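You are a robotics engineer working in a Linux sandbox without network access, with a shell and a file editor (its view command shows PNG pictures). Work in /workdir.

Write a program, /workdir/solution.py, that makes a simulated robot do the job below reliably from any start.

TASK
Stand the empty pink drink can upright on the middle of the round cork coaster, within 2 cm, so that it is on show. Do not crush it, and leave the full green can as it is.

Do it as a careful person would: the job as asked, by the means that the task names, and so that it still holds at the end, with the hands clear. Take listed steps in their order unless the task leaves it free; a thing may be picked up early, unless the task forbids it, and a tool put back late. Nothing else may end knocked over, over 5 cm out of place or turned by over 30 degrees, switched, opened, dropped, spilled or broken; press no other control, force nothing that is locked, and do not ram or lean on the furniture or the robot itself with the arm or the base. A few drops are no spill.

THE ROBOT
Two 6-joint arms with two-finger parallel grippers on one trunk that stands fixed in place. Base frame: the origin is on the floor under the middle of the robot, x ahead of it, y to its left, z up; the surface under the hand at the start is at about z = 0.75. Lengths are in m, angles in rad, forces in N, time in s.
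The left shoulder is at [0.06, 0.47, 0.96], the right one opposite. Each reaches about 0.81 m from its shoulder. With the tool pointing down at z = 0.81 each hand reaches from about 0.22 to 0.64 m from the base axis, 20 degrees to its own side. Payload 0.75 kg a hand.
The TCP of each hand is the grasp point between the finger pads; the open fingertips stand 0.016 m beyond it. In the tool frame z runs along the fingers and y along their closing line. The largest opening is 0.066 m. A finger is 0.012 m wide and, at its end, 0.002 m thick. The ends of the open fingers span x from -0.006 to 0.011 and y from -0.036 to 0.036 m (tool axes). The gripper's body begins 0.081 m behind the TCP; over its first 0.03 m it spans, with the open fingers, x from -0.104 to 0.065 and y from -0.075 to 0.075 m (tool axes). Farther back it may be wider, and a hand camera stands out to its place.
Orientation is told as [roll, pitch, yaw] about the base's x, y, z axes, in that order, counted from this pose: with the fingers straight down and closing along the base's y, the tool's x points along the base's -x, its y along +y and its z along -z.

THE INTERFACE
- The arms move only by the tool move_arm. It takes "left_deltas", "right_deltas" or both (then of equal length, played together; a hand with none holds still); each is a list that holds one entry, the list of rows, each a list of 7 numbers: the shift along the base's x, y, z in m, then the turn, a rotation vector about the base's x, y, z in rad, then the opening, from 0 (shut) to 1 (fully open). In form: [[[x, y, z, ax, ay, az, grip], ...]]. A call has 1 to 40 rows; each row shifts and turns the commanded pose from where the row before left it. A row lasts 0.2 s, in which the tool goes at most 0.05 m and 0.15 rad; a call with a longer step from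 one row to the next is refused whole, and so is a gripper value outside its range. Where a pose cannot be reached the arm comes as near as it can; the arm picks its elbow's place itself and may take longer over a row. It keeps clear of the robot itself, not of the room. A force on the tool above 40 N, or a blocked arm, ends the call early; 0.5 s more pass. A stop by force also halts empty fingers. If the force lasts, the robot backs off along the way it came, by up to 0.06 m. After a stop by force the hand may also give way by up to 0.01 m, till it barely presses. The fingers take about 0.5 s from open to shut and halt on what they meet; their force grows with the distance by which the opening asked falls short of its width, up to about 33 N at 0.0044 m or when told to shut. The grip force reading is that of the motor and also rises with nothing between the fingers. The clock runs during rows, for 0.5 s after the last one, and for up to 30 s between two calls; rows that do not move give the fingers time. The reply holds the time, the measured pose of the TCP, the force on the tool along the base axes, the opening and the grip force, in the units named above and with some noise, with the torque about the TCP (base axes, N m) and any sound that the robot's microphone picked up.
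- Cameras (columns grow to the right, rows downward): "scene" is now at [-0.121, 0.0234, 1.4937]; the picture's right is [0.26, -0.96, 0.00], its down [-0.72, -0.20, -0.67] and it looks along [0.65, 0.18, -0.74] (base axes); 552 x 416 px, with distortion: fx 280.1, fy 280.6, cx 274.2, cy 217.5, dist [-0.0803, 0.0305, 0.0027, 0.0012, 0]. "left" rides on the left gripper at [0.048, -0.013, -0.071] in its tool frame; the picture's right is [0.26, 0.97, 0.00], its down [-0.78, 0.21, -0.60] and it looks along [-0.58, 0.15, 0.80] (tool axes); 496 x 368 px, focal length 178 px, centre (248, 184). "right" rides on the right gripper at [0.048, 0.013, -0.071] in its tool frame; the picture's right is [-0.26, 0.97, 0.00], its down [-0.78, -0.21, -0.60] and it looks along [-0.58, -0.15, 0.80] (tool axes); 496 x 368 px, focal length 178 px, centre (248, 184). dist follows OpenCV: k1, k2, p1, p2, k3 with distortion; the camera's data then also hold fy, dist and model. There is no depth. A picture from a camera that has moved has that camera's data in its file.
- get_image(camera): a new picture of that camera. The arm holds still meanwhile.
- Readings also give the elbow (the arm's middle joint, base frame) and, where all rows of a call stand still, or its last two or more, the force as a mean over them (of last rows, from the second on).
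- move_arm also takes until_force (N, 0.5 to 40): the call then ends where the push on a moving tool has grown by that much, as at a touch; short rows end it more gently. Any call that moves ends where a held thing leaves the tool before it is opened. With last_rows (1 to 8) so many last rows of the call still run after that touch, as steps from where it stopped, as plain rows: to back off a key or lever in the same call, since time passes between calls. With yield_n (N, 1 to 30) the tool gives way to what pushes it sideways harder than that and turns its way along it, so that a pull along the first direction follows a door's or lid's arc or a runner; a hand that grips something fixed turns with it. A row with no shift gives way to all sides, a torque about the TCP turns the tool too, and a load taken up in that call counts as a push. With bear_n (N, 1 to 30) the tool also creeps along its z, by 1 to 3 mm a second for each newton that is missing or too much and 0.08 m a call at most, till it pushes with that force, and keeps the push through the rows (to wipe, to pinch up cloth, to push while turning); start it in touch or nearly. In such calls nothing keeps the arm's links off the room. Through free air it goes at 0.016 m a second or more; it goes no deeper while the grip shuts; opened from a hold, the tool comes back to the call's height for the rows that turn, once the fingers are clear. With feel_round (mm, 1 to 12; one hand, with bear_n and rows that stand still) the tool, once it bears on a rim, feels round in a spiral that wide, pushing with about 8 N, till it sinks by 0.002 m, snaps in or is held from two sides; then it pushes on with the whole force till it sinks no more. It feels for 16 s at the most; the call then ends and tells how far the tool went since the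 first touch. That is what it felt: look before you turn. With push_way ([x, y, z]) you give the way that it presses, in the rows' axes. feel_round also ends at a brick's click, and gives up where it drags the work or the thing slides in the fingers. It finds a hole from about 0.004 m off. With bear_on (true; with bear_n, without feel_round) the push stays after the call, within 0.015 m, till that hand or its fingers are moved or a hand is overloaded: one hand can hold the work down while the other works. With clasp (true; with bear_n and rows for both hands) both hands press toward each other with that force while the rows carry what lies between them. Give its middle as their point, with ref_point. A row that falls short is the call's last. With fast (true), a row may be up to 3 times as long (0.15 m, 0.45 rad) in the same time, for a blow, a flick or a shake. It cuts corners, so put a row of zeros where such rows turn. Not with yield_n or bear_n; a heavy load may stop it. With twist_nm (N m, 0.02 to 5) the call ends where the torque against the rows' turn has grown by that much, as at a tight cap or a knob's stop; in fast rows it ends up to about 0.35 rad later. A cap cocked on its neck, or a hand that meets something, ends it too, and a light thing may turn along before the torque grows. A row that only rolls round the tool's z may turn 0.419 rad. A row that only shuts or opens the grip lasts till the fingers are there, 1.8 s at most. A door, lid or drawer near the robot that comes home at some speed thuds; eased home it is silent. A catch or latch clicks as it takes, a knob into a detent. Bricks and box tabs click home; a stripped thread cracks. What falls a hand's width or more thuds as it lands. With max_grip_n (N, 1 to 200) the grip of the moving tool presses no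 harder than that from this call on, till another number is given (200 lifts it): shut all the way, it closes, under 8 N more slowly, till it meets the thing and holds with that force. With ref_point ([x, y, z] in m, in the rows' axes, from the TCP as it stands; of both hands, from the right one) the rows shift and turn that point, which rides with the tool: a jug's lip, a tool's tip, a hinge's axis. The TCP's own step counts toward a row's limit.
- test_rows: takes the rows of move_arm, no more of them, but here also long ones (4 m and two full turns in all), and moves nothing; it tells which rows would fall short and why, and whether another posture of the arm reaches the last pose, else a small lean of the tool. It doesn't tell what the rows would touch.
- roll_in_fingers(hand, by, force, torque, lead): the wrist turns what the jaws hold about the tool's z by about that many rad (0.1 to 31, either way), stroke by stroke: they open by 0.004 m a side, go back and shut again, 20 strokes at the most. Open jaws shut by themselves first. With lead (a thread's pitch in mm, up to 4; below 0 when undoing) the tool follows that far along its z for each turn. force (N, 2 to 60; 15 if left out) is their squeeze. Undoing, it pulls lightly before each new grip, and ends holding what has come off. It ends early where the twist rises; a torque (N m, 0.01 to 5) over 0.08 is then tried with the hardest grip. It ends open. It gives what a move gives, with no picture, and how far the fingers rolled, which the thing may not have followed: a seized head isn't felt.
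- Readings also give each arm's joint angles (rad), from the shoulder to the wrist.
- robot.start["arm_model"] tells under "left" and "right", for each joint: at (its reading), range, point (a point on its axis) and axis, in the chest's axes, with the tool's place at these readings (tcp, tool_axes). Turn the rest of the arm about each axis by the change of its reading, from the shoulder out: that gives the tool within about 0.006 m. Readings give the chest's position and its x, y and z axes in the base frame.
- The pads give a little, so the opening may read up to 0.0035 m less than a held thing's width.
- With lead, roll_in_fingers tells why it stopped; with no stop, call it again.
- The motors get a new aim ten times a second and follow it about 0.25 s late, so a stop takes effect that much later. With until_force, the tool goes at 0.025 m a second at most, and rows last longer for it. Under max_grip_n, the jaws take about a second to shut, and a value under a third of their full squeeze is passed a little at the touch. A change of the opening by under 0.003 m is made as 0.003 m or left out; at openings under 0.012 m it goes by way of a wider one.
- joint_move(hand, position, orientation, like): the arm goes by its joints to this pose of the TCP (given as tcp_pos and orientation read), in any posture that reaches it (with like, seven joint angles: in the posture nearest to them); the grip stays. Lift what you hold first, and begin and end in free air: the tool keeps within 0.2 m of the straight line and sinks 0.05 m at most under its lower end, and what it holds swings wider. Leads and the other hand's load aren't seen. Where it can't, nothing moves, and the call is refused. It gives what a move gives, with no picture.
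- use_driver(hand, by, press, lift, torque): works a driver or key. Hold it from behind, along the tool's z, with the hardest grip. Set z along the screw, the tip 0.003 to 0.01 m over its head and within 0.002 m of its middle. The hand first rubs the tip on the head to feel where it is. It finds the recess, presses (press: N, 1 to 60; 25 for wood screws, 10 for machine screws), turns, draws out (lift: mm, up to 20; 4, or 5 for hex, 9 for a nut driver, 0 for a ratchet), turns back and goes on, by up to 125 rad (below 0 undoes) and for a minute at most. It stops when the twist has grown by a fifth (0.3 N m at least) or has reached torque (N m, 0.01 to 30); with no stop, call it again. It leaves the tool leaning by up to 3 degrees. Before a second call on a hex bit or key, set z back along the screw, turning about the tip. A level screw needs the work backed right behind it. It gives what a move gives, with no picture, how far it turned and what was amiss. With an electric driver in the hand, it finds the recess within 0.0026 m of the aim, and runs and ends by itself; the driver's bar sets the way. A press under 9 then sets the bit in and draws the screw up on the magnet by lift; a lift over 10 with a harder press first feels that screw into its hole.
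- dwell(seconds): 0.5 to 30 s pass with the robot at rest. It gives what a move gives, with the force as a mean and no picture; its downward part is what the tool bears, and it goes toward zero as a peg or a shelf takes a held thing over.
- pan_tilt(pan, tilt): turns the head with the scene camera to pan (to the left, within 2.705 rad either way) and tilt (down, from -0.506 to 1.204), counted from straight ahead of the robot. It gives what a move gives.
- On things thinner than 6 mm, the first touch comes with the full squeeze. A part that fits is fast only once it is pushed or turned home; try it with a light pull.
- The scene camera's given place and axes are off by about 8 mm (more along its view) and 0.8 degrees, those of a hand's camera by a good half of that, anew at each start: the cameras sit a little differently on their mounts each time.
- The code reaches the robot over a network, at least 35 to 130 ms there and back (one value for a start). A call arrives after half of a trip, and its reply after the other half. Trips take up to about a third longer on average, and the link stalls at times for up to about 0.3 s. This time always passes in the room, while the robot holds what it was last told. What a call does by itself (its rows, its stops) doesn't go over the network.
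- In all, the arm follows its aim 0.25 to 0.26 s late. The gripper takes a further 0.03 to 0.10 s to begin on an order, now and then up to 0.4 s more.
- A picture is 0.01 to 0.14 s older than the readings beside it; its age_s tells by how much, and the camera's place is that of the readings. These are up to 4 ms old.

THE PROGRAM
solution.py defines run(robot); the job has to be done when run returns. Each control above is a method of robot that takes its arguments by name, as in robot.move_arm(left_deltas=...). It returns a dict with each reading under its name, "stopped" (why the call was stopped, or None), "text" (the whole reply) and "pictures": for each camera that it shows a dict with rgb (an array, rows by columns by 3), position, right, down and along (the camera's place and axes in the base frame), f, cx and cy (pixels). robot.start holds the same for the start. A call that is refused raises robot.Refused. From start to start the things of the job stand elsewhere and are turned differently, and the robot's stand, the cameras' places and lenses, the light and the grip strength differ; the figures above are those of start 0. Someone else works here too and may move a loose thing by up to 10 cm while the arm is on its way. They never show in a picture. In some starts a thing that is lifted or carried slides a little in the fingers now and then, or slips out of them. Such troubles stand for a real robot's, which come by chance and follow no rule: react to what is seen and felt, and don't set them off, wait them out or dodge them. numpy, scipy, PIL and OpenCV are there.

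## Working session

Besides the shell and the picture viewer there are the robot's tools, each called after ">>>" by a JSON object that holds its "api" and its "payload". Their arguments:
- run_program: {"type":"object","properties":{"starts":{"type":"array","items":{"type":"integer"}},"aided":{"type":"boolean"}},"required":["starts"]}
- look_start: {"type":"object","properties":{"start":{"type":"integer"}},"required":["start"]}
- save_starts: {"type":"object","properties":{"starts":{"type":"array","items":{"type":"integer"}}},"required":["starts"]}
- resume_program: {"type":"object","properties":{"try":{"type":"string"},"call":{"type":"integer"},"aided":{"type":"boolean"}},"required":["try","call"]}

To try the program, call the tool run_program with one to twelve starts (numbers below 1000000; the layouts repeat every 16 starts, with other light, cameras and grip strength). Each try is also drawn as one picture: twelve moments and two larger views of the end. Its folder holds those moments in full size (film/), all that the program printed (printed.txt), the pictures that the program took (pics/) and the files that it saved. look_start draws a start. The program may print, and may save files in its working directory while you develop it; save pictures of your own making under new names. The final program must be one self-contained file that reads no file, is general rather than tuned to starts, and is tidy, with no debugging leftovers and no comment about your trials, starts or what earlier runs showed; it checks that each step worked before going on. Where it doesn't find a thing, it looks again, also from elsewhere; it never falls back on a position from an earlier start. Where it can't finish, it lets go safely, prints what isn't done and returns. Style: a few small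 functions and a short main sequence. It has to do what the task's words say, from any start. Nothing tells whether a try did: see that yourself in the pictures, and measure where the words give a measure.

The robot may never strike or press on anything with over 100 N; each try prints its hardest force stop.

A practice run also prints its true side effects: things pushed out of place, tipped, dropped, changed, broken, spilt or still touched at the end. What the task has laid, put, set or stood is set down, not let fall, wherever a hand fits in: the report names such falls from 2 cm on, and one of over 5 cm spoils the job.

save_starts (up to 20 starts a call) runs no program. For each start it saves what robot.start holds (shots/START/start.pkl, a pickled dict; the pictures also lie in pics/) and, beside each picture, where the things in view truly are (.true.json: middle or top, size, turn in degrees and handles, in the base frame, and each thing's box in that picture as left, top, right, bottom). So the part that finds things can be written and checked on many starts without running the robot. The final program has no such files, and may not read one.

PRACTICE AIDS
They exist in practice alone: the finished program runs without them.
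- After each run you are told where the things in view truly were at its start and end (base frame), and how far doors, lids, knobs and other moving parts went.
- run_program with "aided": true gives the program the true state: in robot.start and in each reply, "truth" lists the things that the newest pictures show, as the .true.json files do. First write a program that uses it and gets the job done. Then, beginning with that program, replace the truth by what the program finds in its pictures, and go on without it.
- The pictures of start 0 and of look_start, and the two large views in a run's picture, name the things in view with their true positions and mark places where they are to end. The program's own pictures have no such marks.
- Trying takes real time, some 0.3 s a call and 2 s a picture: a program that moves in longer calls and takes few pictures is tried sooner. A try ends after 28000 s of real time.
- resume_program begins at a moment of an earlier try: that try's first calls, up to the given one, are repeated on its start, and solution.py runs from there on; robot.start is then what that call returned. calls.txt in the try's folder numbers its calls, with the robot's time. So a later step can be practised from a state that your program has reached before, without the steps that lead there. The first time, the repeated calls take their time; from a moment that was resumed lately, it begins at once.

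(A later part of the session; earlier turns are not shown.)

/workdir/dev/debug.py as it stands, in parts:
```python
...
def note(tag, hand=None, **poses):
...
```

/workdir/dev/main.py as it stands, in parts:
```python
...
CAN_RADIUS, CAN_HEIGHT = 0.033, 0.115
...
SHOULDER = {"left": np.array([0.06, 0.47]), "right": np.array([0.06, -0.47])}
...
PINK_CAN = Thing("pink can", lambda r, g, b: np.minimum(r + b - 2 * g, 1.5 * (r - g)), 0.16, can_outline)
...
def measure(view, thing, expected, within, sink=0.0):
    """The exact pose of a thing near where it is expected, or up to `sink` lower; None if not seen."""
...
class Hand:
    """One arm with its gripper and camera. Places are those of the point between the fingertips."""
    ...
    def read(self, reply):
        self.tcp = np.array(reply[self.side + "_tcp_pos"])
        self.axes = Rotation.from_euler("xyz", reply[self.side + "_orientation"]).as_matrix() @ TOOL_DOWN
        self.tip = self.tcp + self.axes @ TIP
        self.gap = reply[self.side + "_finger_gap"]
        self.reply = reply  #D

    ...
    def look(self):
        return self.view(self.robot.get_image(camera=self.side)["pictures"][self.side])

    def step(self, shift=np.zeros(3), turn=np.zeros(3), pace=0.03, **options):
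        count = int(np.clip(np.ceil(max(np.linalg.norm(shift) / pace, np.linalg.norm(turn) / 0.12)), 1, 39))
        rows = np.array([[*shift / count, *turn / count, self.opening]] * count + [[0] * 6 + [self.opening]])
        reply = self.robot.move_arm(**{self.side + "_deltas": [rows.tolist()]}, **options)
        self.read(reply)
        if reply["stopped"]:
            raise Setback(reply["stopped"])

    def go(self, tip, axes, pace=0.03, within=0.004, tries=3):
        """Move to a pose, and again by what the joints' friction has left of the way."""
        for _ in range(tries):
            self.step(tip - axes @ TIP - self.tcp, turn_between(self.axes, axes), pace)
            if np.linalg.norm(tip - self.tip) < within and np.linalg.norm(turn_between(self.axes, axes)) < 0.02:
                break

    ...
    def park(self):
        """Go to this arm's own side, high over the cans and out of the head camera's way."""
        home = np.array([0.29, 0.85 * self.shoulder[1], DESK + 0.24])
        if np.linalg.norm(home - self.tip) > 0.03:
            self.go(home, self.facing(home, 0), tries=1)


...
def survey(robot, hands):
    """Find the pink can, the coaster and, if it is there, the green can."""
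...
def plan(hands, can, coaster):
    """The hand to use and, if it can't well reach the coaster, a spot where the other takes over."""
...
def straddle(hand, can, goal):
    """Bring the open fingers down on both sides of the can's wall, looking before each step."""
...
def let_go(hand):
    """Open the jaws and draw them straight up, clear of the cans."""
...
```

```bash
cd /workdir && cat dev/main.py
```

```text
"""Stand the empty pink can on the middle of the cork coaster.

The can is barely narrower than the open jaws and its tapered neck gives no hold. So each hand
camera is calibrated on its own fingers and steers them down either side of the can's wall.
"""
from collections import namedtuple

import cv2
import numpy as np
from scipy.ndimage import gaussian_filter, map_coordinates
from scipy.optimize import least_squares
from scipy.spatial.transform import Rotation

DESK = 0.75
UP = np.array([0.0, 0.0, 1.0])
CAN_RADIUS, CAN_HEIGHT = 0.033, 0.115
CAN_PRINT = (0.004, 0.102)          # heights between which a can's wall is coloured
COASTER_RADIUS, COASTER_HEIGHT = 0.05, 0.006

SHOULDER = {"left": np.array([0.06, 0.47]), "right": np.array([0.06, -0.47])}
TOOL_DOWN = np.diag([-1.0, 1.0, -1.0])
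WRIST_REACH, WRIST_TO_TIP = 0.565, 0.218
LEAN_RANGE = (0.15, 0.7)            # outward lean of the tool, which lengthens the reach
OPEN_GAP = 0.066
TIP = np.array([0.002, 0.0, 0.018])     # middle between the fingertips, in tool axes
# Corners of the +y finger's outline, in tool axes with the jaws shut.
FINGER = np.array([[0.0152, 0.0156, -0.0188], [0.0069, 0.0009, 0.0187],
                   [-0.0028, 0.0002, 0.0171], [-0.0221, 0.0054, -0.0389]])

GRIP_FORCE = 4.0                    # holds the empty can without denting it
GRIP_DEPTH = 0.032                  # fingertips below the can's top
CARRY_HEIGHT = 0.02                 # clears flat things; the can would not fall far
TOLERANCE = 0.011                   # accepted distance from the coaster's middle

Pose = namedtuple("Pose", "foot axis")      # middle of a thing's underside, and its own up
Thing = namedtuple("Thing", "name colour purity outline")


class Setback(Exception):
    """A step did not work; the hand lets go and the job starts again with a new look."""


def unit(v):
    return v / np.linalg.norm(v, axis=-1, keepdims=True)


def apart(a, b):
    """Distance along the desk."""
    return np.linalg.norm(a[..., :2] - b[..., :2], axis=-1)


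# ---------------------------------------------------------------------------- seeing

class View:
    """A picture, its camera, and which of its pixels are not hidden."""

    def __init__(self, picture, position=None, axes=None):
        self.rgb = gaussian_filter(picture["rgb"].astype(float), (0.7, 0.7, 0))
        self.position = np.array(picture["position"]) if position is None else position
        self.axes = np.array([picture[k] for k in ("right", "down", "along")]) if axes is None else axes
        self.focal = np.array([picture["f"], picture.get("fy", picture["f"])])
        self.centre = np.array([picture["cx"], picture["cy"]]) - 0.5
        self.dist = picture.get("dist", np.zeros(5))
        self.visible = np.pad(np.ones(np.array(self.rgb.shape[:2]) - 6), 3)

    def project(self, points):
        q = (points - self.position) @ self.axes.T
        x, y = np.moveaxis(q[..., :2] / np.maximum(q[..., 2:], 1e-3), -1, 0)
        k1, k2, p1, p2, k3 = self.dist
        r2 = x * x + y * y
        k = 1 + r2 * (k1 + r2 * (k2 + r2 * k3))
        bent = [x * k + 2 * p1 * x * y + p2 * (r2 + 2 * x * x), y * k + 2 * p2 * x * y + p1 * (r2 + 2 * y * y)]
        return np.stack(bent, -1) * self.focal + self.centre

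    def hide(self, pixels, margin):
        hull = [cv2.convexHull(np.clip(pixels, -3000, 3000).round().astype(np.int32).reshape(-1, 2))]
        cv2.fillPoly(self.visible, hull, 0)
        cv2.polylines(self.visible, hull, True, 0, 2 * margin)

    def hide_can(self, can):
        rings = [circle(can.foot + h * can.axis, can.axis, CAN_RADIUS) for h in (0, CAN_HEIGHT - 0.005)]
        self.hide(self.project(np.array(rings)), 2)


def circle(middle, axis, radius):
    """Four arcs of points round an axis, anticlockwise seen from its end."""
    first = unit(np.cross([0, 1, 0], axis))
    angle = np.linspace(0, 2 * np.pi, 64, endpoint=False).reshape(4, 16, 1)
    return middle[..., None, None, :] + radius * (np.cos(angle) * first + np.sin(angle) * np.cross(axis, first))


def coaster_outline(view, foot, axis):
    return view.project(circle(foot + 0.8 * COASTER_HEIGHT * axis, axis, COASTER_RADIUS))[..., ::-1, :]


def can_outline(view, foot, axis):
    """Border of a can's coloured wall in the picture: upper arc, side, lower arc, side."""
    foot = foot[..., None, None, :]
    towards = view.position - foot
    towards = towards - (towards @ axis)[..., None] * axis
    distance = np.linalg.norm(towards, axis=-1, keepdims=True)
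    t, one = np.linspace(-0.95, 0.95, 16), np.ones(16)
    angle = np.array([t, one, -t, -one])[..., None] * np.arccos(np.minimum(CAN_RADIUS / distance, 0.99))
    height = np.interp(np.array([one, -t, -one, t]), [-1, 1], CAN_PRINT)[..., None]
    radial = (np.cos(angle) * towards + np.sin(angle) * np.cross(axis, towards)) / distance
    return view.project(foot + CAN_RADIUS * radial + height * axis)


def finger_outline(view, shift, turn):
    """Edges of the open fingers in a view given in tool axes, with its camera shifted and turned."""
    corners = FINGER + [0, OPEN_GAP / 2, 0]
    t = np.linspace(0.04, 0.94, 12)[:, None]
    edges = np.array([a + t * (b - a) for a, b in zip(corners[1:], corners[:-1])])
    edges = np.concatenate([edges, edges[:, ::-1] * [1, -1, 1]])
    rays = edges - view.position - shift[..., None, None, :]
    return view.project(view.position + rays @ Rotation.from_rotvec(turn).as_matrix())


PINK_CAN = Thing("pink can", lambda r, g, b: np.minimum(r + b - 2 * g, 1.5 * (r - g)), 0.16, can_outline)
GREEN_CAN = Thing("green can", lambda r, g, b: 2 * (g - np.maximum(r, b)), 0.1, can_outline)
COASTER = Thing("coaster", lambda r, g, b: np.minimum(r - b, 2 * (g - b)) * r / 400, 0.025, coaster_outline)


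def sample(image, pixels):
    return map_coordinates(image, [pixels[..., 1], pixels[..., 0]], order=1)


def outward(curves):
    along = unit(np.gradient(curves, axis=-2) + 1e-9)
    return np.stack([along[..., 1], -along[..., 0]], -1)


def fit_edges(image, visible, outline, guess, prior, spread, reaches, contrast):
    """Adjust parameters until outline(parameters) lies on edges that are bright on the inside.

    Returns them, with the share of the visible outline that found its edge.
    """
    for reach in reaches:
        curves = outline(guess)
        pixels, out = curves.reshape(-1, 1, 2), outward(curves).reshape(-1, 1, 2)
        probes = pixels + np.arange(-reach, reach + 0.1, 0.2)[:, None] * out
        step = (sample(image, probes - out) - sample(image, probes + out)) * (sample(visible, probes) > 0.99)
        edges = probes[np.arange(len(probes)), step.argmax(1)]
        seen = sample(visible, pixels[:, 0]) > 0.99
        good = seen & (step.max(1) > contrast)

        def misses(x):
            return ((outline(x).reshape(-1, 2) - edges) * out[:, 0]).sum(1)[good]

        guess = least_squares(lambda x: np.r_[2 * misses(x), (x - prior) / spread], guess, x_scale=spread,
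                              loss="soft_l1" if reach > 3 else "cauchy").x
    return guess, np.sum(np.abs(misses(guess)) < 1) / max(seen.sum(), 0.3 * len(seen))


def calibrate(view, darkness):
    """Where a hand's camera truly sits in tool axes (position, axes), from the open fingers."""
    steps = np.arange(-0.016, 0.0161, 0.0016)
    shifts = np.stack(np.meshgrid(steps, steps, steps), -1).reshape(-1, 3)
    curves = finger_outline(view, shifts, np.zeros(3))
    out = 2 * outward(curves)
    score = np.clip(sample(darkness, curves - out) - sample(darkness, curves + out), -0.3, 0.3).mean((1, 2))
    x, matched = fit_edges(darkness, view.visible, lambda x: finger_outline(view, x[:3], x[3:]),
                           np.r_[shifts[score.argmax()], 0, 0, 0], np.zeros(6), np.repeat([0.005, 0.006], 3),
                           (3, 2, 1.5), 0.03)
    LOG.append('cal %.2f %s' % (matched, mm(x[:3])))  #D
    return view.position + x[:3], view.axes @ Rotation.from_rotvec(x[3:]).as_matrix().T


def search(view, thing, feet, axis):
    """Of the given places, that where the thing's outline has most of its colour inside and least outside."""
    colour = thing.colour(*np.moveaxis(view.rgb, -1, 0))
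    mask = (colour > np.maximum(thing.purity * view.rgb.sum(2), 18)).astype(float)
    curves = thing.outline(view, feet, axis)
    size = curves.std((1, 2)).mean(-1)[:, None, None, None]
    pixels, out = curves[:, :, 1::2], outward(curves)[:, :, 1::2] * size
    seen = sample(view.visible, pixels)
    fit = sum(sample(mask, pixels - k * out) - sample(mask, pixels + k * out) for k in (0.2, 0.5)) / 2
    score = (fit * seen).mean((1, 2)) / np.maximum(seen.mean((1, 2)), 0.4)
    return feet[score.argmax()], score.max(), colour


def grid(middle, xs, ys, zs=(0,)):
    return middle + np.stack(np.meshgrid(xs, ys, zs), -1).reshape(-1, 3)


def find(view, thing):
    """A thing that stands anywhere on the desk, roughly; None if this view doesn't show it."""
    feet = grid(DESK * UP, np.arange(0.2, 0.75, 0.008), np.arange(-0.6, 0.6, 0.008))
    foot, score, colour = search(view, thing, feet, UP)
    if thing is GREEN_CAN:          # its label breaks up the outline
        LOG.append('green %.2f' % score)  #D
        return Pose(foot, UP) if score > 0.25 else None
    xy, matched = fit_edges(colour, view.visible, lambda x: thing.outline(view, np.r_[x, DESK], UP),
                            foot[:2], foot[:2], np.full(2, 0.02), (3, 2), 5)
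    LOG.append('%s %.2f %.2f' % (thing.name, score, matched))  #D
    return Pose(np.r_[xy, DESK], UP) if score > 0.35 and matched > 0.5 else None


def measure(view, thing, expected, within, sink=0.0):
    """The exact pose of a thing near where it is expected, or up to `sink` lower; None if not seen."""
    steps = np.arange(-within, within + 1e-6, 0.005)
    feet = grid(expected.foot, steps, steps, -np.arange(0, sink + 1e-6, 0.005))
    foot, score, colour = search(view, thing, feet, expected.axis)
    guess = np.r_[foot, expected.axis[:2] / expected.axis[2]]
    x, matched = fit_edges(colour, view.visible, lambda x: thing.outline(view, x[:3], unit(np.r_[x[3:], 1])),
                           guess, guess, np.array([0.03, 0.03, 0.012, 0.06, 0.06]), (10, 6, 4, 2, 2), 5)
    LOG.append('%s %.2f %.2f' % (thing.name, score, matched))  #D
    return Pose(x[:3], unit(np.r_[x[3:], 1])) if score > 0.3 and matched > 0.6 else None


# ---------------------------------------------------------------------------- moving

def turn_between(a, b):
    return Rotation.from_matrix(b @ a.T).as_rotvec()


def tilting(a, b):
    """The shortest rotation that takes direction a to direction b."""
    return Rotation.align_vectors([b], [a])[0].as_matrix()


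class Hand:
    """One arm with its gripper and camera. Places are those of the point between the fingertips."""

    def __init__(self, robot, side):
        self.robot, self.side, self.shoulder = robot, side, SHOULDER[side]
        self.opening, self.finger_pictures = 1.0, []
        self.read(robot.start)
        picture = robot.start["pictures"][side]
        given = View(picture)
        self.given_mount = self.mount = (given.position - self.tcp) @ self.axes, given.axes @ self.axes
        self.view(picture)

    def read(self, reply):
        self.tcp = np.array(reply[self.side + "_tcp_pos"])
        self.axes = Rotation.from_euler("xyz", reply[self.side + "_orientation"]).as_matrix() @ TOOL_DOWN
        self.tip = self.tcp + self.axes @ TIP
        self.gap = reply[self.side + "_finger_gap"]
        self.reply = reply  #D

    def view(self, picture):
        if self.gap > OPEN_GAP - 0.0007 and self.opening == 1:
            given = View(picture, *self.given_mount)
            self.finger_pictures.append(-np.log(given.rgb.mean(2) + 10))
            self.mount = calibrate(given, np.mean(self.finger_pictures, 0))
        view = View(picture, self.tcp + self.axes @ self.mount[0], self.mount[1] @ self.axes.T)
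        for side in (1, -1):
            corners = view.project(self.tcp + (FINGER + [0, self.gap / 2, 0]) * [1, side, 1] @ self.axes.T)
            corners[[0, 3]] += 3 * (corners[[0, 3]] - corners[[1, 2]])
            view.hide(corners, 3)
        return view

    def look(self):
        return self.view(self.robot.get_image(camera=self.side)["pictures"][self.side])

    def step(self, shift=np.zeros(3), turn=np.zeros(3), pace=0.03, **options):
        count = int(np.clip(np.ceil(max(np.linalg.norm(shift) / pace, np.linalg.norm(turn) / 0.12)), 1, 39))
        rows = np.array([[*shift / count, *turn / count, self.opening]] * count + [[0] * 6 + [self.opening]])
        reply = self.robot.move_arm(**{self.side + "_deltas": [rows.tolist()]}, **options)
        self.read(reply)
        if reply["stopped"]:
            raise Setback(reply["stopped"])

    def go(self, tip, axes, pace=0.03, within=0.004, tries=3):
        """Move to a pose, and again by what the joints' friction has left of the way."""
        for _ in range(tries):
            self.step(tip - axes @ TIP - self.tcp, turn_between(self.axes, axes), pace)
            if np.linalg.norm(tip - self.tip) < within and np.linalg.norm(turn_between(self.axes, axes)) < 0.02:
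                break

    def set_jaws(self, opening):
        self.opening = opening
        self.step(max_grip_n=GRIP_FORCE)
        self.step()

    def facing(self, point, lean):
        """Tool axes with the jaws closing across the line from the shoulder, leaning outward."""
        away = point[:2] - self.shoulder
        return Rotation.from_euler("yz", [-lean, np.arctan2(away[1], away[0])]).as_matrix() @ TOOL_DOWN

    def lean_for(self, *points):
        beyond = max(apart(point, self.shoulder) for point in points) - WRIST_REACH
        return np.clip(np.arcsin(np.clip(beyond / WRIST_TO_TIP, 0, 1)), *LEAN_RANGE)

    def park(self):
        """Go to this arm's own side, high over the cans and out of the head camera's way."""
        home = np.array([0.29, 0.85 * self.shoulder[1], DESK + 0.24])
        if np.linalg.norm(home - self.tip) > 0.03:
            self.go(home, self.facing(home, 0), tries=1)


# ---------------------------------------------------------------------------- the job

def views(robot, hands):
    """Views of the desk, one after another for as long as they are asked for."""
    for pan in (0.0, 0.4, -0.4):
        robot.pan_tilt(pan=pan, tilt=0.95)
        yield View(robot.get_image(camera="scene")["pictures"]["scene"])
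    for hand in hands:
        yield hand.look()


def survey(robot, hands):
    """Find the pink can, the coaster and, if it is there, the green can."""
    can = coaster = green = None
    for view in views(robot, hands):
        can_here = find(view, PINK_CAN)
        if can_here:
            view.hide_can(can_here)
        can, coaster, green = can or can_here, coaster or find(view, COASTER), green or find(view, GREEN_CAN)
        note('survey', can=can, coaster=coaster, green=green)  #D
        if can and coaster and green:
            break
    if not (can and coaster):
        raise Setback("no standing pink can was found" if coaster else "the coaster was not found")
    return can, coaster, green


def plan(hands, can, coaster):
    """The hand to use and, if it can't well reach the coaster, a spot where the other takes over."""
    def strain(hand, *points):
        return max(apart(point, hand.shoulder) for point in points)

    choices = [(strain(hand, can.foot, coaster.foot), hand, None) for hand in hands]
    for spot in np.linspace(can.foot, coaster.foot, 20):
        if apart(spot, coaster.foot) > COASTER_RADIUS + CAN_RADIUS + 0.015 and apart(spot, can.foot) > 0.04:
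            for hand, other in (hands, hands[::-1]):
                worst = max(strain(hand, can.foot, spot), strain(other, spot, coaster.foot), 0.61)
                choices.append((worst + 0.05, hand, spot))
    return min(choices, key=lambda choice: choice[0])[1:]


def straddle(hand, can, goal):
    """Bring the open fingers down on both sides of the can's wall, looking before each step."""
    # Height of the fingertips over the can's top, and the sideways miss allowed before going lower.
    stages = [(0.07, 0.03), (0.035, 0.006), (0.012, 0.002), (-0.002, 0.0007), (-0.017, 0.002), (-GRIP_DEPTH, 0.002)]
    stage = 0
    for _ in range(20):
        height, allowed = stages[stage]
        axes = tilting(UP, can.axis) @ hand.facing(can.foot, hand.lean_for(can.foot, goal))
        behind = max(height - 0.03, 0) * axes[:, 0]         # from behind, the wall is seen better
        hand.go(can.foot + (CAN_HEIGHT + height) * can.axis + behind, axes, 0.03 if height > 0.02 else 0.004,
                within=allowed, tries=1 if stage == 0 else 3 if height > -0.01 else 1)
        before, can = can, measure(hand.look(), PINK_CAN, can, 0.14)
        note('straddle %d' % stage, hand, can=can)  #D
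        if can is None or apart(can.foot, before.foot) > (0.06 if height > 0.02 else 0.015):
            raise Setback("the can is no longer where it was")
        miss = (can.foot + CAN_HEIGHT * can.axis - hand.tip) @ hand.axes[:, 1]
        if abs(miss) < allowed:
            stage += 1
            if stage == len(stages):
                return can
    raise Setback("the fingers could not be lined up with the can")


def depth(hand, can):
    """How far below the can's top the fingertips are."""
    return CAN_HEIGHT - (hand.tip - can.foot) @ can.axis


def move_can(hand, can, foot, pace, **accuracy):
    """Move the held can upright to a new place; return where it is then seen, and that view."""
    held = Pose((can.foot - hand.tip) @ hand.axes, can.axis @ hand.axes)
    upright = tilting(can.axis, hand.vertical) @ hand.axes
    swing = hand.facing(foot, 0) @ hand.facing(can.foot, 0).T
    axes = swing @ upright
    hand.go(foot - axes @ held.foot, axes, pace, **accuracy)
    view = hand.look()
    can = measure(view, PINK_CAN, Pose(hand.tip + hand.axes @ held.foot, hand.axes @ held.axis), 0.01, 0.025)
    note('held', hand, can=can, aim=Pose(foot, hand.vertical))  #D
    if can is None or hand.gap < 0.055:
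        raise Setback("the can has slipped out of the fingers")
    view.hide_can(can)
    return can, view


def next_stop(start, goal, green):
    """The next point on the way, which bends round the green can."""
    way = (goal - start) * [1, 1, 0]
    stop = start + way * min(1, 0.05 / max(np.linalg.norm(way), 1e-6))
    if green and apart(stop, green.foot) < min(0.1, apart(goal, green.foot)):
        stop = stop + unit((stop - green.foot) * [1, 1, 0]) * (0.1 - apart(stop, green.foot))
    return stop


def carry(hand, can, coaster, spot, green):
    """Carry the held can low over the desk and lower it onto the coaster, or onto the given spot."""
    desk, hand.vertical = can.foot[2], can.axis
    can, view = move_can(hand, can, can.foot + CARRY_HEIGHT * UP, 0.006)
    for _ in range(20):
        seen = measure(view, COASTER, Pose(np.r_[coaster.foot[:2], desk], hand.vertical), 0.14)
        note('coaster', coaster=seen)  #D
        if seen and apart(seen.foot, can.foot) < 0.12:
            desk = seen.foot[2]
        coaster = seen or coaster
        goal = coaster.foot if spot is None else spot
        if apart(can.foot, goal) < 0.005:
            break
        stop = next_stop(can.foot, goal, green)
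        can, view = move_can(hand, can, np.r_[stop[:2], desk + CARRY_HEIGHT], 0.012, tries=2)
    rest = np.r_[goal[:2], desk + (COASTER_HEIGHT if spot is None else 0)]
    can, view = move_can(hand, can, rest + 0.006 * UP, 0.004, within=0.002)
    can, view = move_can(hand, can, rest - 0.002 * UP, 0.002, within=0.002, tries=2)
    return can


def let_go(hand):
    """Open the jaws and draw them straight up, clear of the cans."""
    hand.set_jaws(1.0)
    note('opened', hand)  #D
    tip, axes = hand.tip, hand.axes
    for rise in (0.015, 0.06):
        hand.go(tip + rise * UP, axes, 0.006, tries=2)
        note('risen', hand)  #D


def run(robot):
    hands = [Hand(robot, side) for side in SHOULDER]
    trouble = "the can is not on the coaster"
    for _ in range(6):
        hand = None
        try:
            for each in hands:
                each.park()
            can, coaster, green = survey(robot, hands)
            if apart(can.foot, coaster.foot) < TOLERANCE:
                print("The pink can stands on the middle of the coaster.")
                return
            hand, spot = plan(hands, can, coaster)
            print('PLAN', hand.side, spot)  #D
            can = straddle(hand, can, coaster.foot if spot is None else spot)
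            hand.set_jaws(0.0)
            can = measure(hand.look(), PINK_CAN, can, 0.01)
            note('shut', hand, can=can)  #D
            carry(hand, can, coaster, spot, green)
        except Setback as setback:
            trouble = str(setback)
            print('SETBACK', trouble)  #D
        if hand:
            let_go(hand)
    print("Not done:", trouble)
```

```bash
cd /workdir && cat dev/debug.py dev/build.sh dev/exp5.py dev/mont.py; cat runs/006_start0/log.txt | head -150
```

```text
LOG = []
def mm(v): return str(np.round(np.array(v)*1e3,1).tolist()).replace(', ',' ')
def note(tag, hand=None, **poses):
    o=tag
    for k,p in poses.items():
        if p is None: o+=f' {k}=None';continue
        o+=f' {k}={mm(p.foot)}'
        if p.axis is not UP and k!='aim': o+='/'+mm(np.degrees(p.axis[:2])/1e3)
        if hand and k=='can':
            r=p.foot+CAN_HEIGHT*p.axis-hand.tip;d=r@p.axis;r=r-d*p.axis
            o+=' off(x %.1f y %.1f d %.1f)'%(r@unit(np.cross(hand.axes[:,1],-p.axis))*1e3,r@hand.axes[:,1]*1e3,d*1e3)
    if hand:
        o+=' gap %.1f/%.1f F%s t%.0f'%(hand.gap*1e3,hand.reply[hand.side+'_gripper_force'],str([round(f) for f in hand.reply[hand.side+'_wrist_force']]).replace(', ',' '),hand.reply['clock'])
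        for t in hand.reply.get('truth',[]):
            if t['name']=='empty drink can': o+=' TRUE%s %d'%(mm(t['centre']).replace('.0',''),t['tilt'])
    print(o,'|',';'.join(LOG));LOG.clear()
_run=run
def run(robot):
    import io,contextlib,sys
    buf=io.StringIO()
    try:
        with contextlib.redirect_stdout(buf): _run(robot)
    finally:
        open('log.txt','w').write(buf.getvalue())
        print('\n'.join(l[:150] for l in buf.getvalue().splitlines() if l.startswith(('PLAN','SETBACK','The','Not'))))
#!/bin/sh
cd /workdir
if [ "$1" = final ]; then grep -v '  #D$' dev/main.py > solution.py; else cat dev/main.py dev/debug.py $1 > solution.py; fi
python3 -c "import ast;ast.parse(open('solution.py').read())"

def _run(robot):
    hands = [Hand(robot, side) for side in SHOULDER]
    for e in hands: e.park()
    can, coaster, green = survey(robot, hands)
    hand, spot = plan(hands, can, coaster)
    for off in (0.002,0.0035,-0.005):
        can = straddle(hand, can, coaster.foot)
        let_go(hand)
        can = measure(hand.look(), PINK_CAN, can, 0.03)
        axes = hand.axes
        base = can.foot+off*axes[:,1]
        for h in (0.01,0,-0.008,-0.017,-0.032):
            try: hand.go(base+(CAN_HEIGHT+h)*can.axis,axes,0.004,0.001,3 if h>-0.001 else 1)
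            except Setback as s: print('SETBACK',s)
            note('OFF %g %g'%(off,h),hand,can=measure(hand.look(), PINK_CAN, can, 0.02))
        let_go(hand)
        can = measure(hand.look(), PINK_CAN, can, 0.03)
    can = straddle(hand, can, coaster.foot)
    for f in (2,4,6,8,11,15,20,30):
        hand.opening=0;hand.step(max_grip_n=f);hand.step();hand.read(robot.dwell(seconds=1))
        note('FORCE %g'%f,hand,can=measure(hand.look(), PINK_CAN, can, 0.02));print([l for l in hand.reply['text'].splitlines() if 'sound' in l or 'hear' in l])
    let_go(hand);hand.look()
import sys,cv2,numpy as np
out,cols,sc=sys.argv[1],int(sys.argv[2]),float(sys.argv[3])
ims=[]
for f in sys.argv[4:]:
    i=cv2.imread(f); i=cv2.resize(i,(int(496*sc),int(368*sc)),interpolation=cv2.INTER_CUBIC if sc>1 else cv2.INTER_AREA)
    cv2.putText(i,'/'.join(f.split('/')[-3::2])[-34:],(4,14),0,0.45,(0,255,255),1); ims.append(i)
while len(ims)%cols: ims.append(ims[0]*0)
cv2.imwrite(out,np.vstack([np.hstack(ims[i:i+cols]) for i in range(0,len(ims),cols)]))
survey can=[382.9 -124.0 750.0] coaster=[368.6 103.2 750.0] green=[432.0 -232.0 750.0] | cal 0.96 [-3.2 0.9 -0.3];cal 0.94 [0.0 -1.7 -2.6];pink can 0.67 0.84;coaster 1.00 0.78;green 0.62
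PLAN right None
straddle 0 can=[365.4 -143.9 749.0]/[3.3 -3.1] off(x -17.9 y -14.2 d -54.8) gap 66.1/0.0 F[-7 -10 0] t10 TRUE[374 -145 807] 0 | cal 0.94 [0.1 -2.0 -2.6];pink can 0.65 0.88
straddle 1 can=[368.1 -143.3 752.4]/[3.3 -3.3] off(x -5.8 y -4.5 d -29.4) gap 66.1/0.1 F[-9 -8 1] t11 TRUE[374 -145 807] 0 | cal 0.99 [0.0 -1.8 -2.5];pink can 0.65 0.89
straddle 2 can=[369.7 -144.0 752.2]/[3.3 -3.2] off(x 0.3 y -2.3 d -11.8) gap 66.1/0.0 F[-10 -8 2] t13 TRUE[374 -145 807] 0 | cal 0.99 [0.1 -1.8 -2.5];pink can 0.69 0.91
straddle 2 can=[370.6 -144.0 752.4]/[3.1 -3.4] off(x -0.3 y 0.7 d -9.5) gap 66.1/0.0 F[1 1 -2] t16 TRUE[374 -145 807] 0 | cal 1.00 [0.2 -1.8 -2.4];pink can 0.65 0.89
straddle 3 can=[372.1 -145.6 752.0]/[2.9 -3.3] off(x -2.4 y -2.2 d 4.8) gap 66.1/0.1 F[-6 -6 0] t20 TRUE[374 -145 807] 0 | cal 1.00 [0.2 -1.8 -2.4];pink can 0.72 0.91
straddle 3 can=[371.8 -145.2 752.3]/[3.0 -3.2] off(x 0.3 y 0.9 d 2.9) gap 66.1/0.1 F[-1 0 -1] t23 TRUE[374 -145 807] 0 | cal 1.00 [0.1 -1.8 -2.4];pink can 0.67 0.89
straddle 3 can=[372.0 -145.4 751.4]/[3.1 -3.2] off(x -1.6 y -0.9 d 3.0) gap 66.1/0.0 F[-2 -3 -4] t26 TRUE[374 -145 807] 0 | cal 1.00 [0.1 -1.8 -2.4];pink can 0.70 0.89
straddle 3 can=[372.0 -144.9 752.0]/[3.1 -3.3] off(x 1.7 y 0.6 d 1.2) gap 66.1/0.2 F[2 3 0] t30 TRUE[374 -145 807] 0 | cal 1.00 [0.1 -1.7 -2.4];pink can 0.66 0.90
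straddle 4 can=[372.7 -145.9 751.6]/[3.0 -3.1] off(x 3.7 y -0.2 d 7.3) gap 66.1/0.0 F[-2 -3 3] t32 TRUE[374 -145 807] 0 | cal 1.00 [0.2 -1.8 -2.4];pink can 0.67 0.90
straddle 5 can=[374.1 -146.4 751.8]/[2.6 -3.3] off(x -1.6 y -0.1 d 32.0) gap 66.1/0.0 F[2 0 6] t34 TRUE[373 -144 807] 0 | cal 1.00 [0.1 -1.8 -2.4];pink can 0.91 0.94
shut can=[374.4 -145.9 750.8]/[2.6 -3.1] off(x -2.5 y -0.1 d 31.3) gap 64.8/4.7 F[-5 -3 2] t37 TRUE[373 -143 808] 0 | pink can 0.89 0.98
held can=[379.7 -141.8 773.5]/[-0.2 -5.5] off(x -3.3 y 0.1 d 33.7) aim=[374.4 -145.9 770.8] gap 64.4/3.6 F[-1 -1 -10] t40 TRUE[376 -142 830] 4 | pink can 0.89 0.96
coaster coaster=[381.9 99.9 753.6]/[4.0 -3.6] | coaster 0.67 0.78
held can=[379.3 -91.4 770.9]/[3.1 -2.7] off(x -3.4 y 0.1 d 33.6) aim=[380.2 -91.8 770.8] gap 64.4/3.4 F[-10 -11 0] t43 TRUE[380 -90 827] 0 | pink can 0.90 0.98
coaster coaster=[373.8 95.9 752.7]/[4.3 -3.4] | coaster 0.77 0.99
held can=[378.6 -42.5 770.4]/[3.1 -3.0] off(x -3.6 y 0.1 d 33.3) aim=[377.9 -41.4 770.8] gap 64.4/3.4 F[-10 -13 -1] t45 TRUE[378 -41 826] 1 | pink can 0.90 0.98
coaster coaster=[369.0 90.0 754.5]/[4.1 -3.1] | coaster 1.00 1.00
held can=[374.6 6.0 770.3]/[2.9 -2.5] off(x -3.7 y 0.0 d 33.1) aim=[375.0 7.3 770.8] gap 64.4/3.5 F[-12 -16 0] t47 TRUE[374 8 826] 1 | pink can 0.90 0.96
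coaster coaster=[364.3 85.9 755.1]/[4.0 -2.1] | coaster 1.00 1.00
held can=[370.0 57.7 774.0]/[2.7 -2.9] off(x -3.5 y 0.1 d 33.5) aim=[368.2 55.6 775.1] gap 64.4/3.7 F[-12 -20 -1] t49 TRUE[370 59 830] 2 | pink can 0.90 0.96
coaster coaster=[359.6 85.7 752.9]/[3.5 -2.3] | coaster 0.85 0.96
held can=[359.0 84.9 771.7]/[2.9 -3.1] off(x -3.7 y 0.2 d 33.2) aim=[359.6 85.7 772.9] gap 64.4/3.4 F[-13 -21 -2] t50 TRUE[359 86 827] 2 | pink can 0.88 0.98
coaster coaster=[357.6 85.3 750.2]/[4.0 -2.9] | coaster 0.66 1.00
held can=[357.1 84.6 760.3]/[2.5 -2.9] off(x -3.5 y 0.1 d 33.6) aim=[357.6 85.3 762.2] gap 64.4/3.6 F[2 5 3] t54 TRUE[356 86 816] 2 | pink can 0.89 0.98
held can=[357.0 84.7 758.5]/[4.3 -1.8] off(x -3.8 y 0.2 d 35.2) aim=[357.6 85.3 754.2] gap 64.3/2.7 F[2 3 8] t57 TRUE[357 87 814] 1 | pink can 0.86 0.98
opened gap 66.1/0.0 F[2 2 5] t59 TRUE[357 87 814] 0 | 
risen gap 66.1/0.1 F[-2 -3 -5] t62 TRUE[357 87 813] 0 | 
risen gap 66.1/0.0 F[16 26 1] t65 TRUE[357 87 813] 0 | 
survey can=[371.2 104.9 750.0] coaster=[369.2 104.7 750.0] green=[432.0 -232.0 750.0] | pink can 0.60 0.81;coaster 0.87 0.93;green 0.63
The pink can stands on the middle of the coaster.
```

```bash
cd /workdir && cat > dev/exp5.py <<'EOF'

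def _run(robot):
    hands = [Hand(robot, side) for side in SHOULDER]
    for _ in range(3):
        for e in hands: e.park()
        can, coaster, green = survey(robot, hands)
        hand, spot = plan(hands, can, coaster)
        try:
            can = straddle(hand, can, coaster.foot); break
        except Setback as s: print('SETBACK',s); let_go(hand)
    for off in (0.002,0.0035,-0.005):
        let_go(hand)
        can = measure(hand.look(), PINK_CAN, can, 0.03)
        axes = hand.axes
        base = can.foot+off*axes[:,1]
        for h in (0.01,0,-0.008,-0.017,-0.032):
            try: hand.go(base+(CAN_HEIGHT+h)*can.axis,axes,0.004,0.001,3 if h>-0.001 else 1)
            except Setback as s: print('SETBACK',s)
            note('OFF %g %g'%(off,h),hand,can=measure(hand.look(), PINK_CAN, can, 0.02))
        let_go(hand)
        can = measure(hand.look(), PINK_CAN, can, 0.03)
        can = straddle(hand, can, coaster.foot)
    for f in (2,4,6,8,11,15,20,30):
        hand.opening=0;hand.step(max_grip_n=f);hand.step();hand.read(robot.dwell(seconds=1))
        note('FORCE %g'%f,hand,can=measure(hand.look(), PINK_CAN, can, 0.02));print([l for l in hand.reply['text'].splitlines() if 'sound' in l or 'hear' in l])
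    let_go(hand);hand.look()
EOF
dev/build.sh dev/exp5.py
```

```text
(no output)
```

>>> {"api": "run_program", "payload": {"starts": [4], "aided": true}}

```text
start 4: the program ran to its end; ended at 202 s after 190 calls; force stops 0; side effects: none; picture: runs/008_start4/film.png
truly, at the start (base frame, m): empty drink can middle [0.31, 0.147, 0.807], turned -73.0 degrees; coaster top [0.45, 0.295, 0.756], turned 93.0 degrees; drink can middle [0.415, -0.066, 0.807], turned -90.0 degrees; coaster middle [0.45, 0.295, 0.753], turned 93.0 degrees; pen middle [0.533, 0.1, 0.755], turned -88.0 degrees; blue phone middle [0.572, 0.355, 0.754], turned 11.0 degrees; earbud case lid middle [0.555, -0.05, 0.771], turned to -0.0 degrees (shut 0.0, open 105.0); earbud case middle [0.555, -0.05, 0.758], turned -98.0 degrees; blue pencil middle [0.579, 0.649, 0.819], turned -86.0 degrees; desk lamp middle [0.496, 0.742, 0.955], turned 85.0 degrees; yellow pencil middle [0.592, 0.648, 0.828], turned -86.0 degrees; long watch strap middle [0.577, 0.1, 0.752], turned to 0.8 degrees (shut -20.0, open 75.0); pen pot middle [0.578, 0.635, 0.799], turned -90.0 degrees; smart watch middle [0.575, 0.165, 0.755], turned 2.0 degrees; buckle watch strap middle [0.573, 0.218, 0.752], turned to 0.9 degrees (shut -20.0, open 75.0); control key middle [0.659, 0.052, 0.776], slid to -0.0 (shut 0.0, open 0.004)
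truly, at the end (base frame, m): empty drink can middle [0.313, 0.148, 0.807], turned -78.0 degrees; coaster top [0.45, 0.295, 0.756], turned 93.0 degrees; coaster middle [0.45, 0.295, 0.753], turned 93.0 degrees; drink can middle [0.415, -0.066, 0.807], turned -90.0 degrees; pen middle [0.533, 0.1, 0.755], turned -88.0 degrees; smart watch middle [0.575, 0.165, 0.755], turned 2.0 degrees; socket block switch middle [0.328, -0.6, 0.791], turned to 7.0 degrees (shut -7.0, open 7.0); long watch strap middle [0.577, 0.1, 0.752], turned to 0.8 degrees (shut -20.0, open 75.0); buckle watch strap middle [0.573, 0.218, 0.752], turned to 0.9 degrees (shut -20.0, open 75.0); earbud case lid middle [0.555, -0.05, 0.771], turned to -0.0 degrees (shut 0.0, open 105.0); earbud case middle [0.555, -0.05, 0.758], turned -98.0 degrees; mouse dock plug middle [0.484, -0.6, 0.805], turned -90.0 degrees; blue phone middle [0.572, 0.355, 0.754], turned 11.0 degrees; control key middle [0.659, 0.052, 0.776], slid to -0.0 (shut 0.0, open 0.004); mouse dock lead middle [0.553, -0.507, 0.763]; system key middle [0.658, 0.029, 0.776], slid to -0.0 (shut 0.0, open 0.004)
truly, parts that move: earbud case lid turns from 0 (shut) to 105 (open) degrees: -0 at the start, -0 to -0 on the way, -0 at the end; long watch strap turns from -20 (shut) to 75 (open) degrees: 0.8 at the start, 0.8 to 0.8 on the way, 0.8 at the end; buckle watch strap turns from -20 (shut) to 75 (open) degrees: 0.9 at the start, 0.9 to 0.9 on the way, 0.9 at the end; control key slides from 0 (shut) to 4 (open) mm: -0 at the start, -0 to -0 on the way, -0 at the end; system key slides from 0 (shut) to 4 (open) mm: -0 at the start, -0 to -0 on the way, -0 at the end; alt key slides from 0 (shut) to 4 (open) mm: -0 at the start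, -0 to -0 on the way, -0 at the end; socket block switch turns from -7 (shut) to 7 (open) degrees: 7 at the start, 7 to 7 on the way, 7 at the end
```

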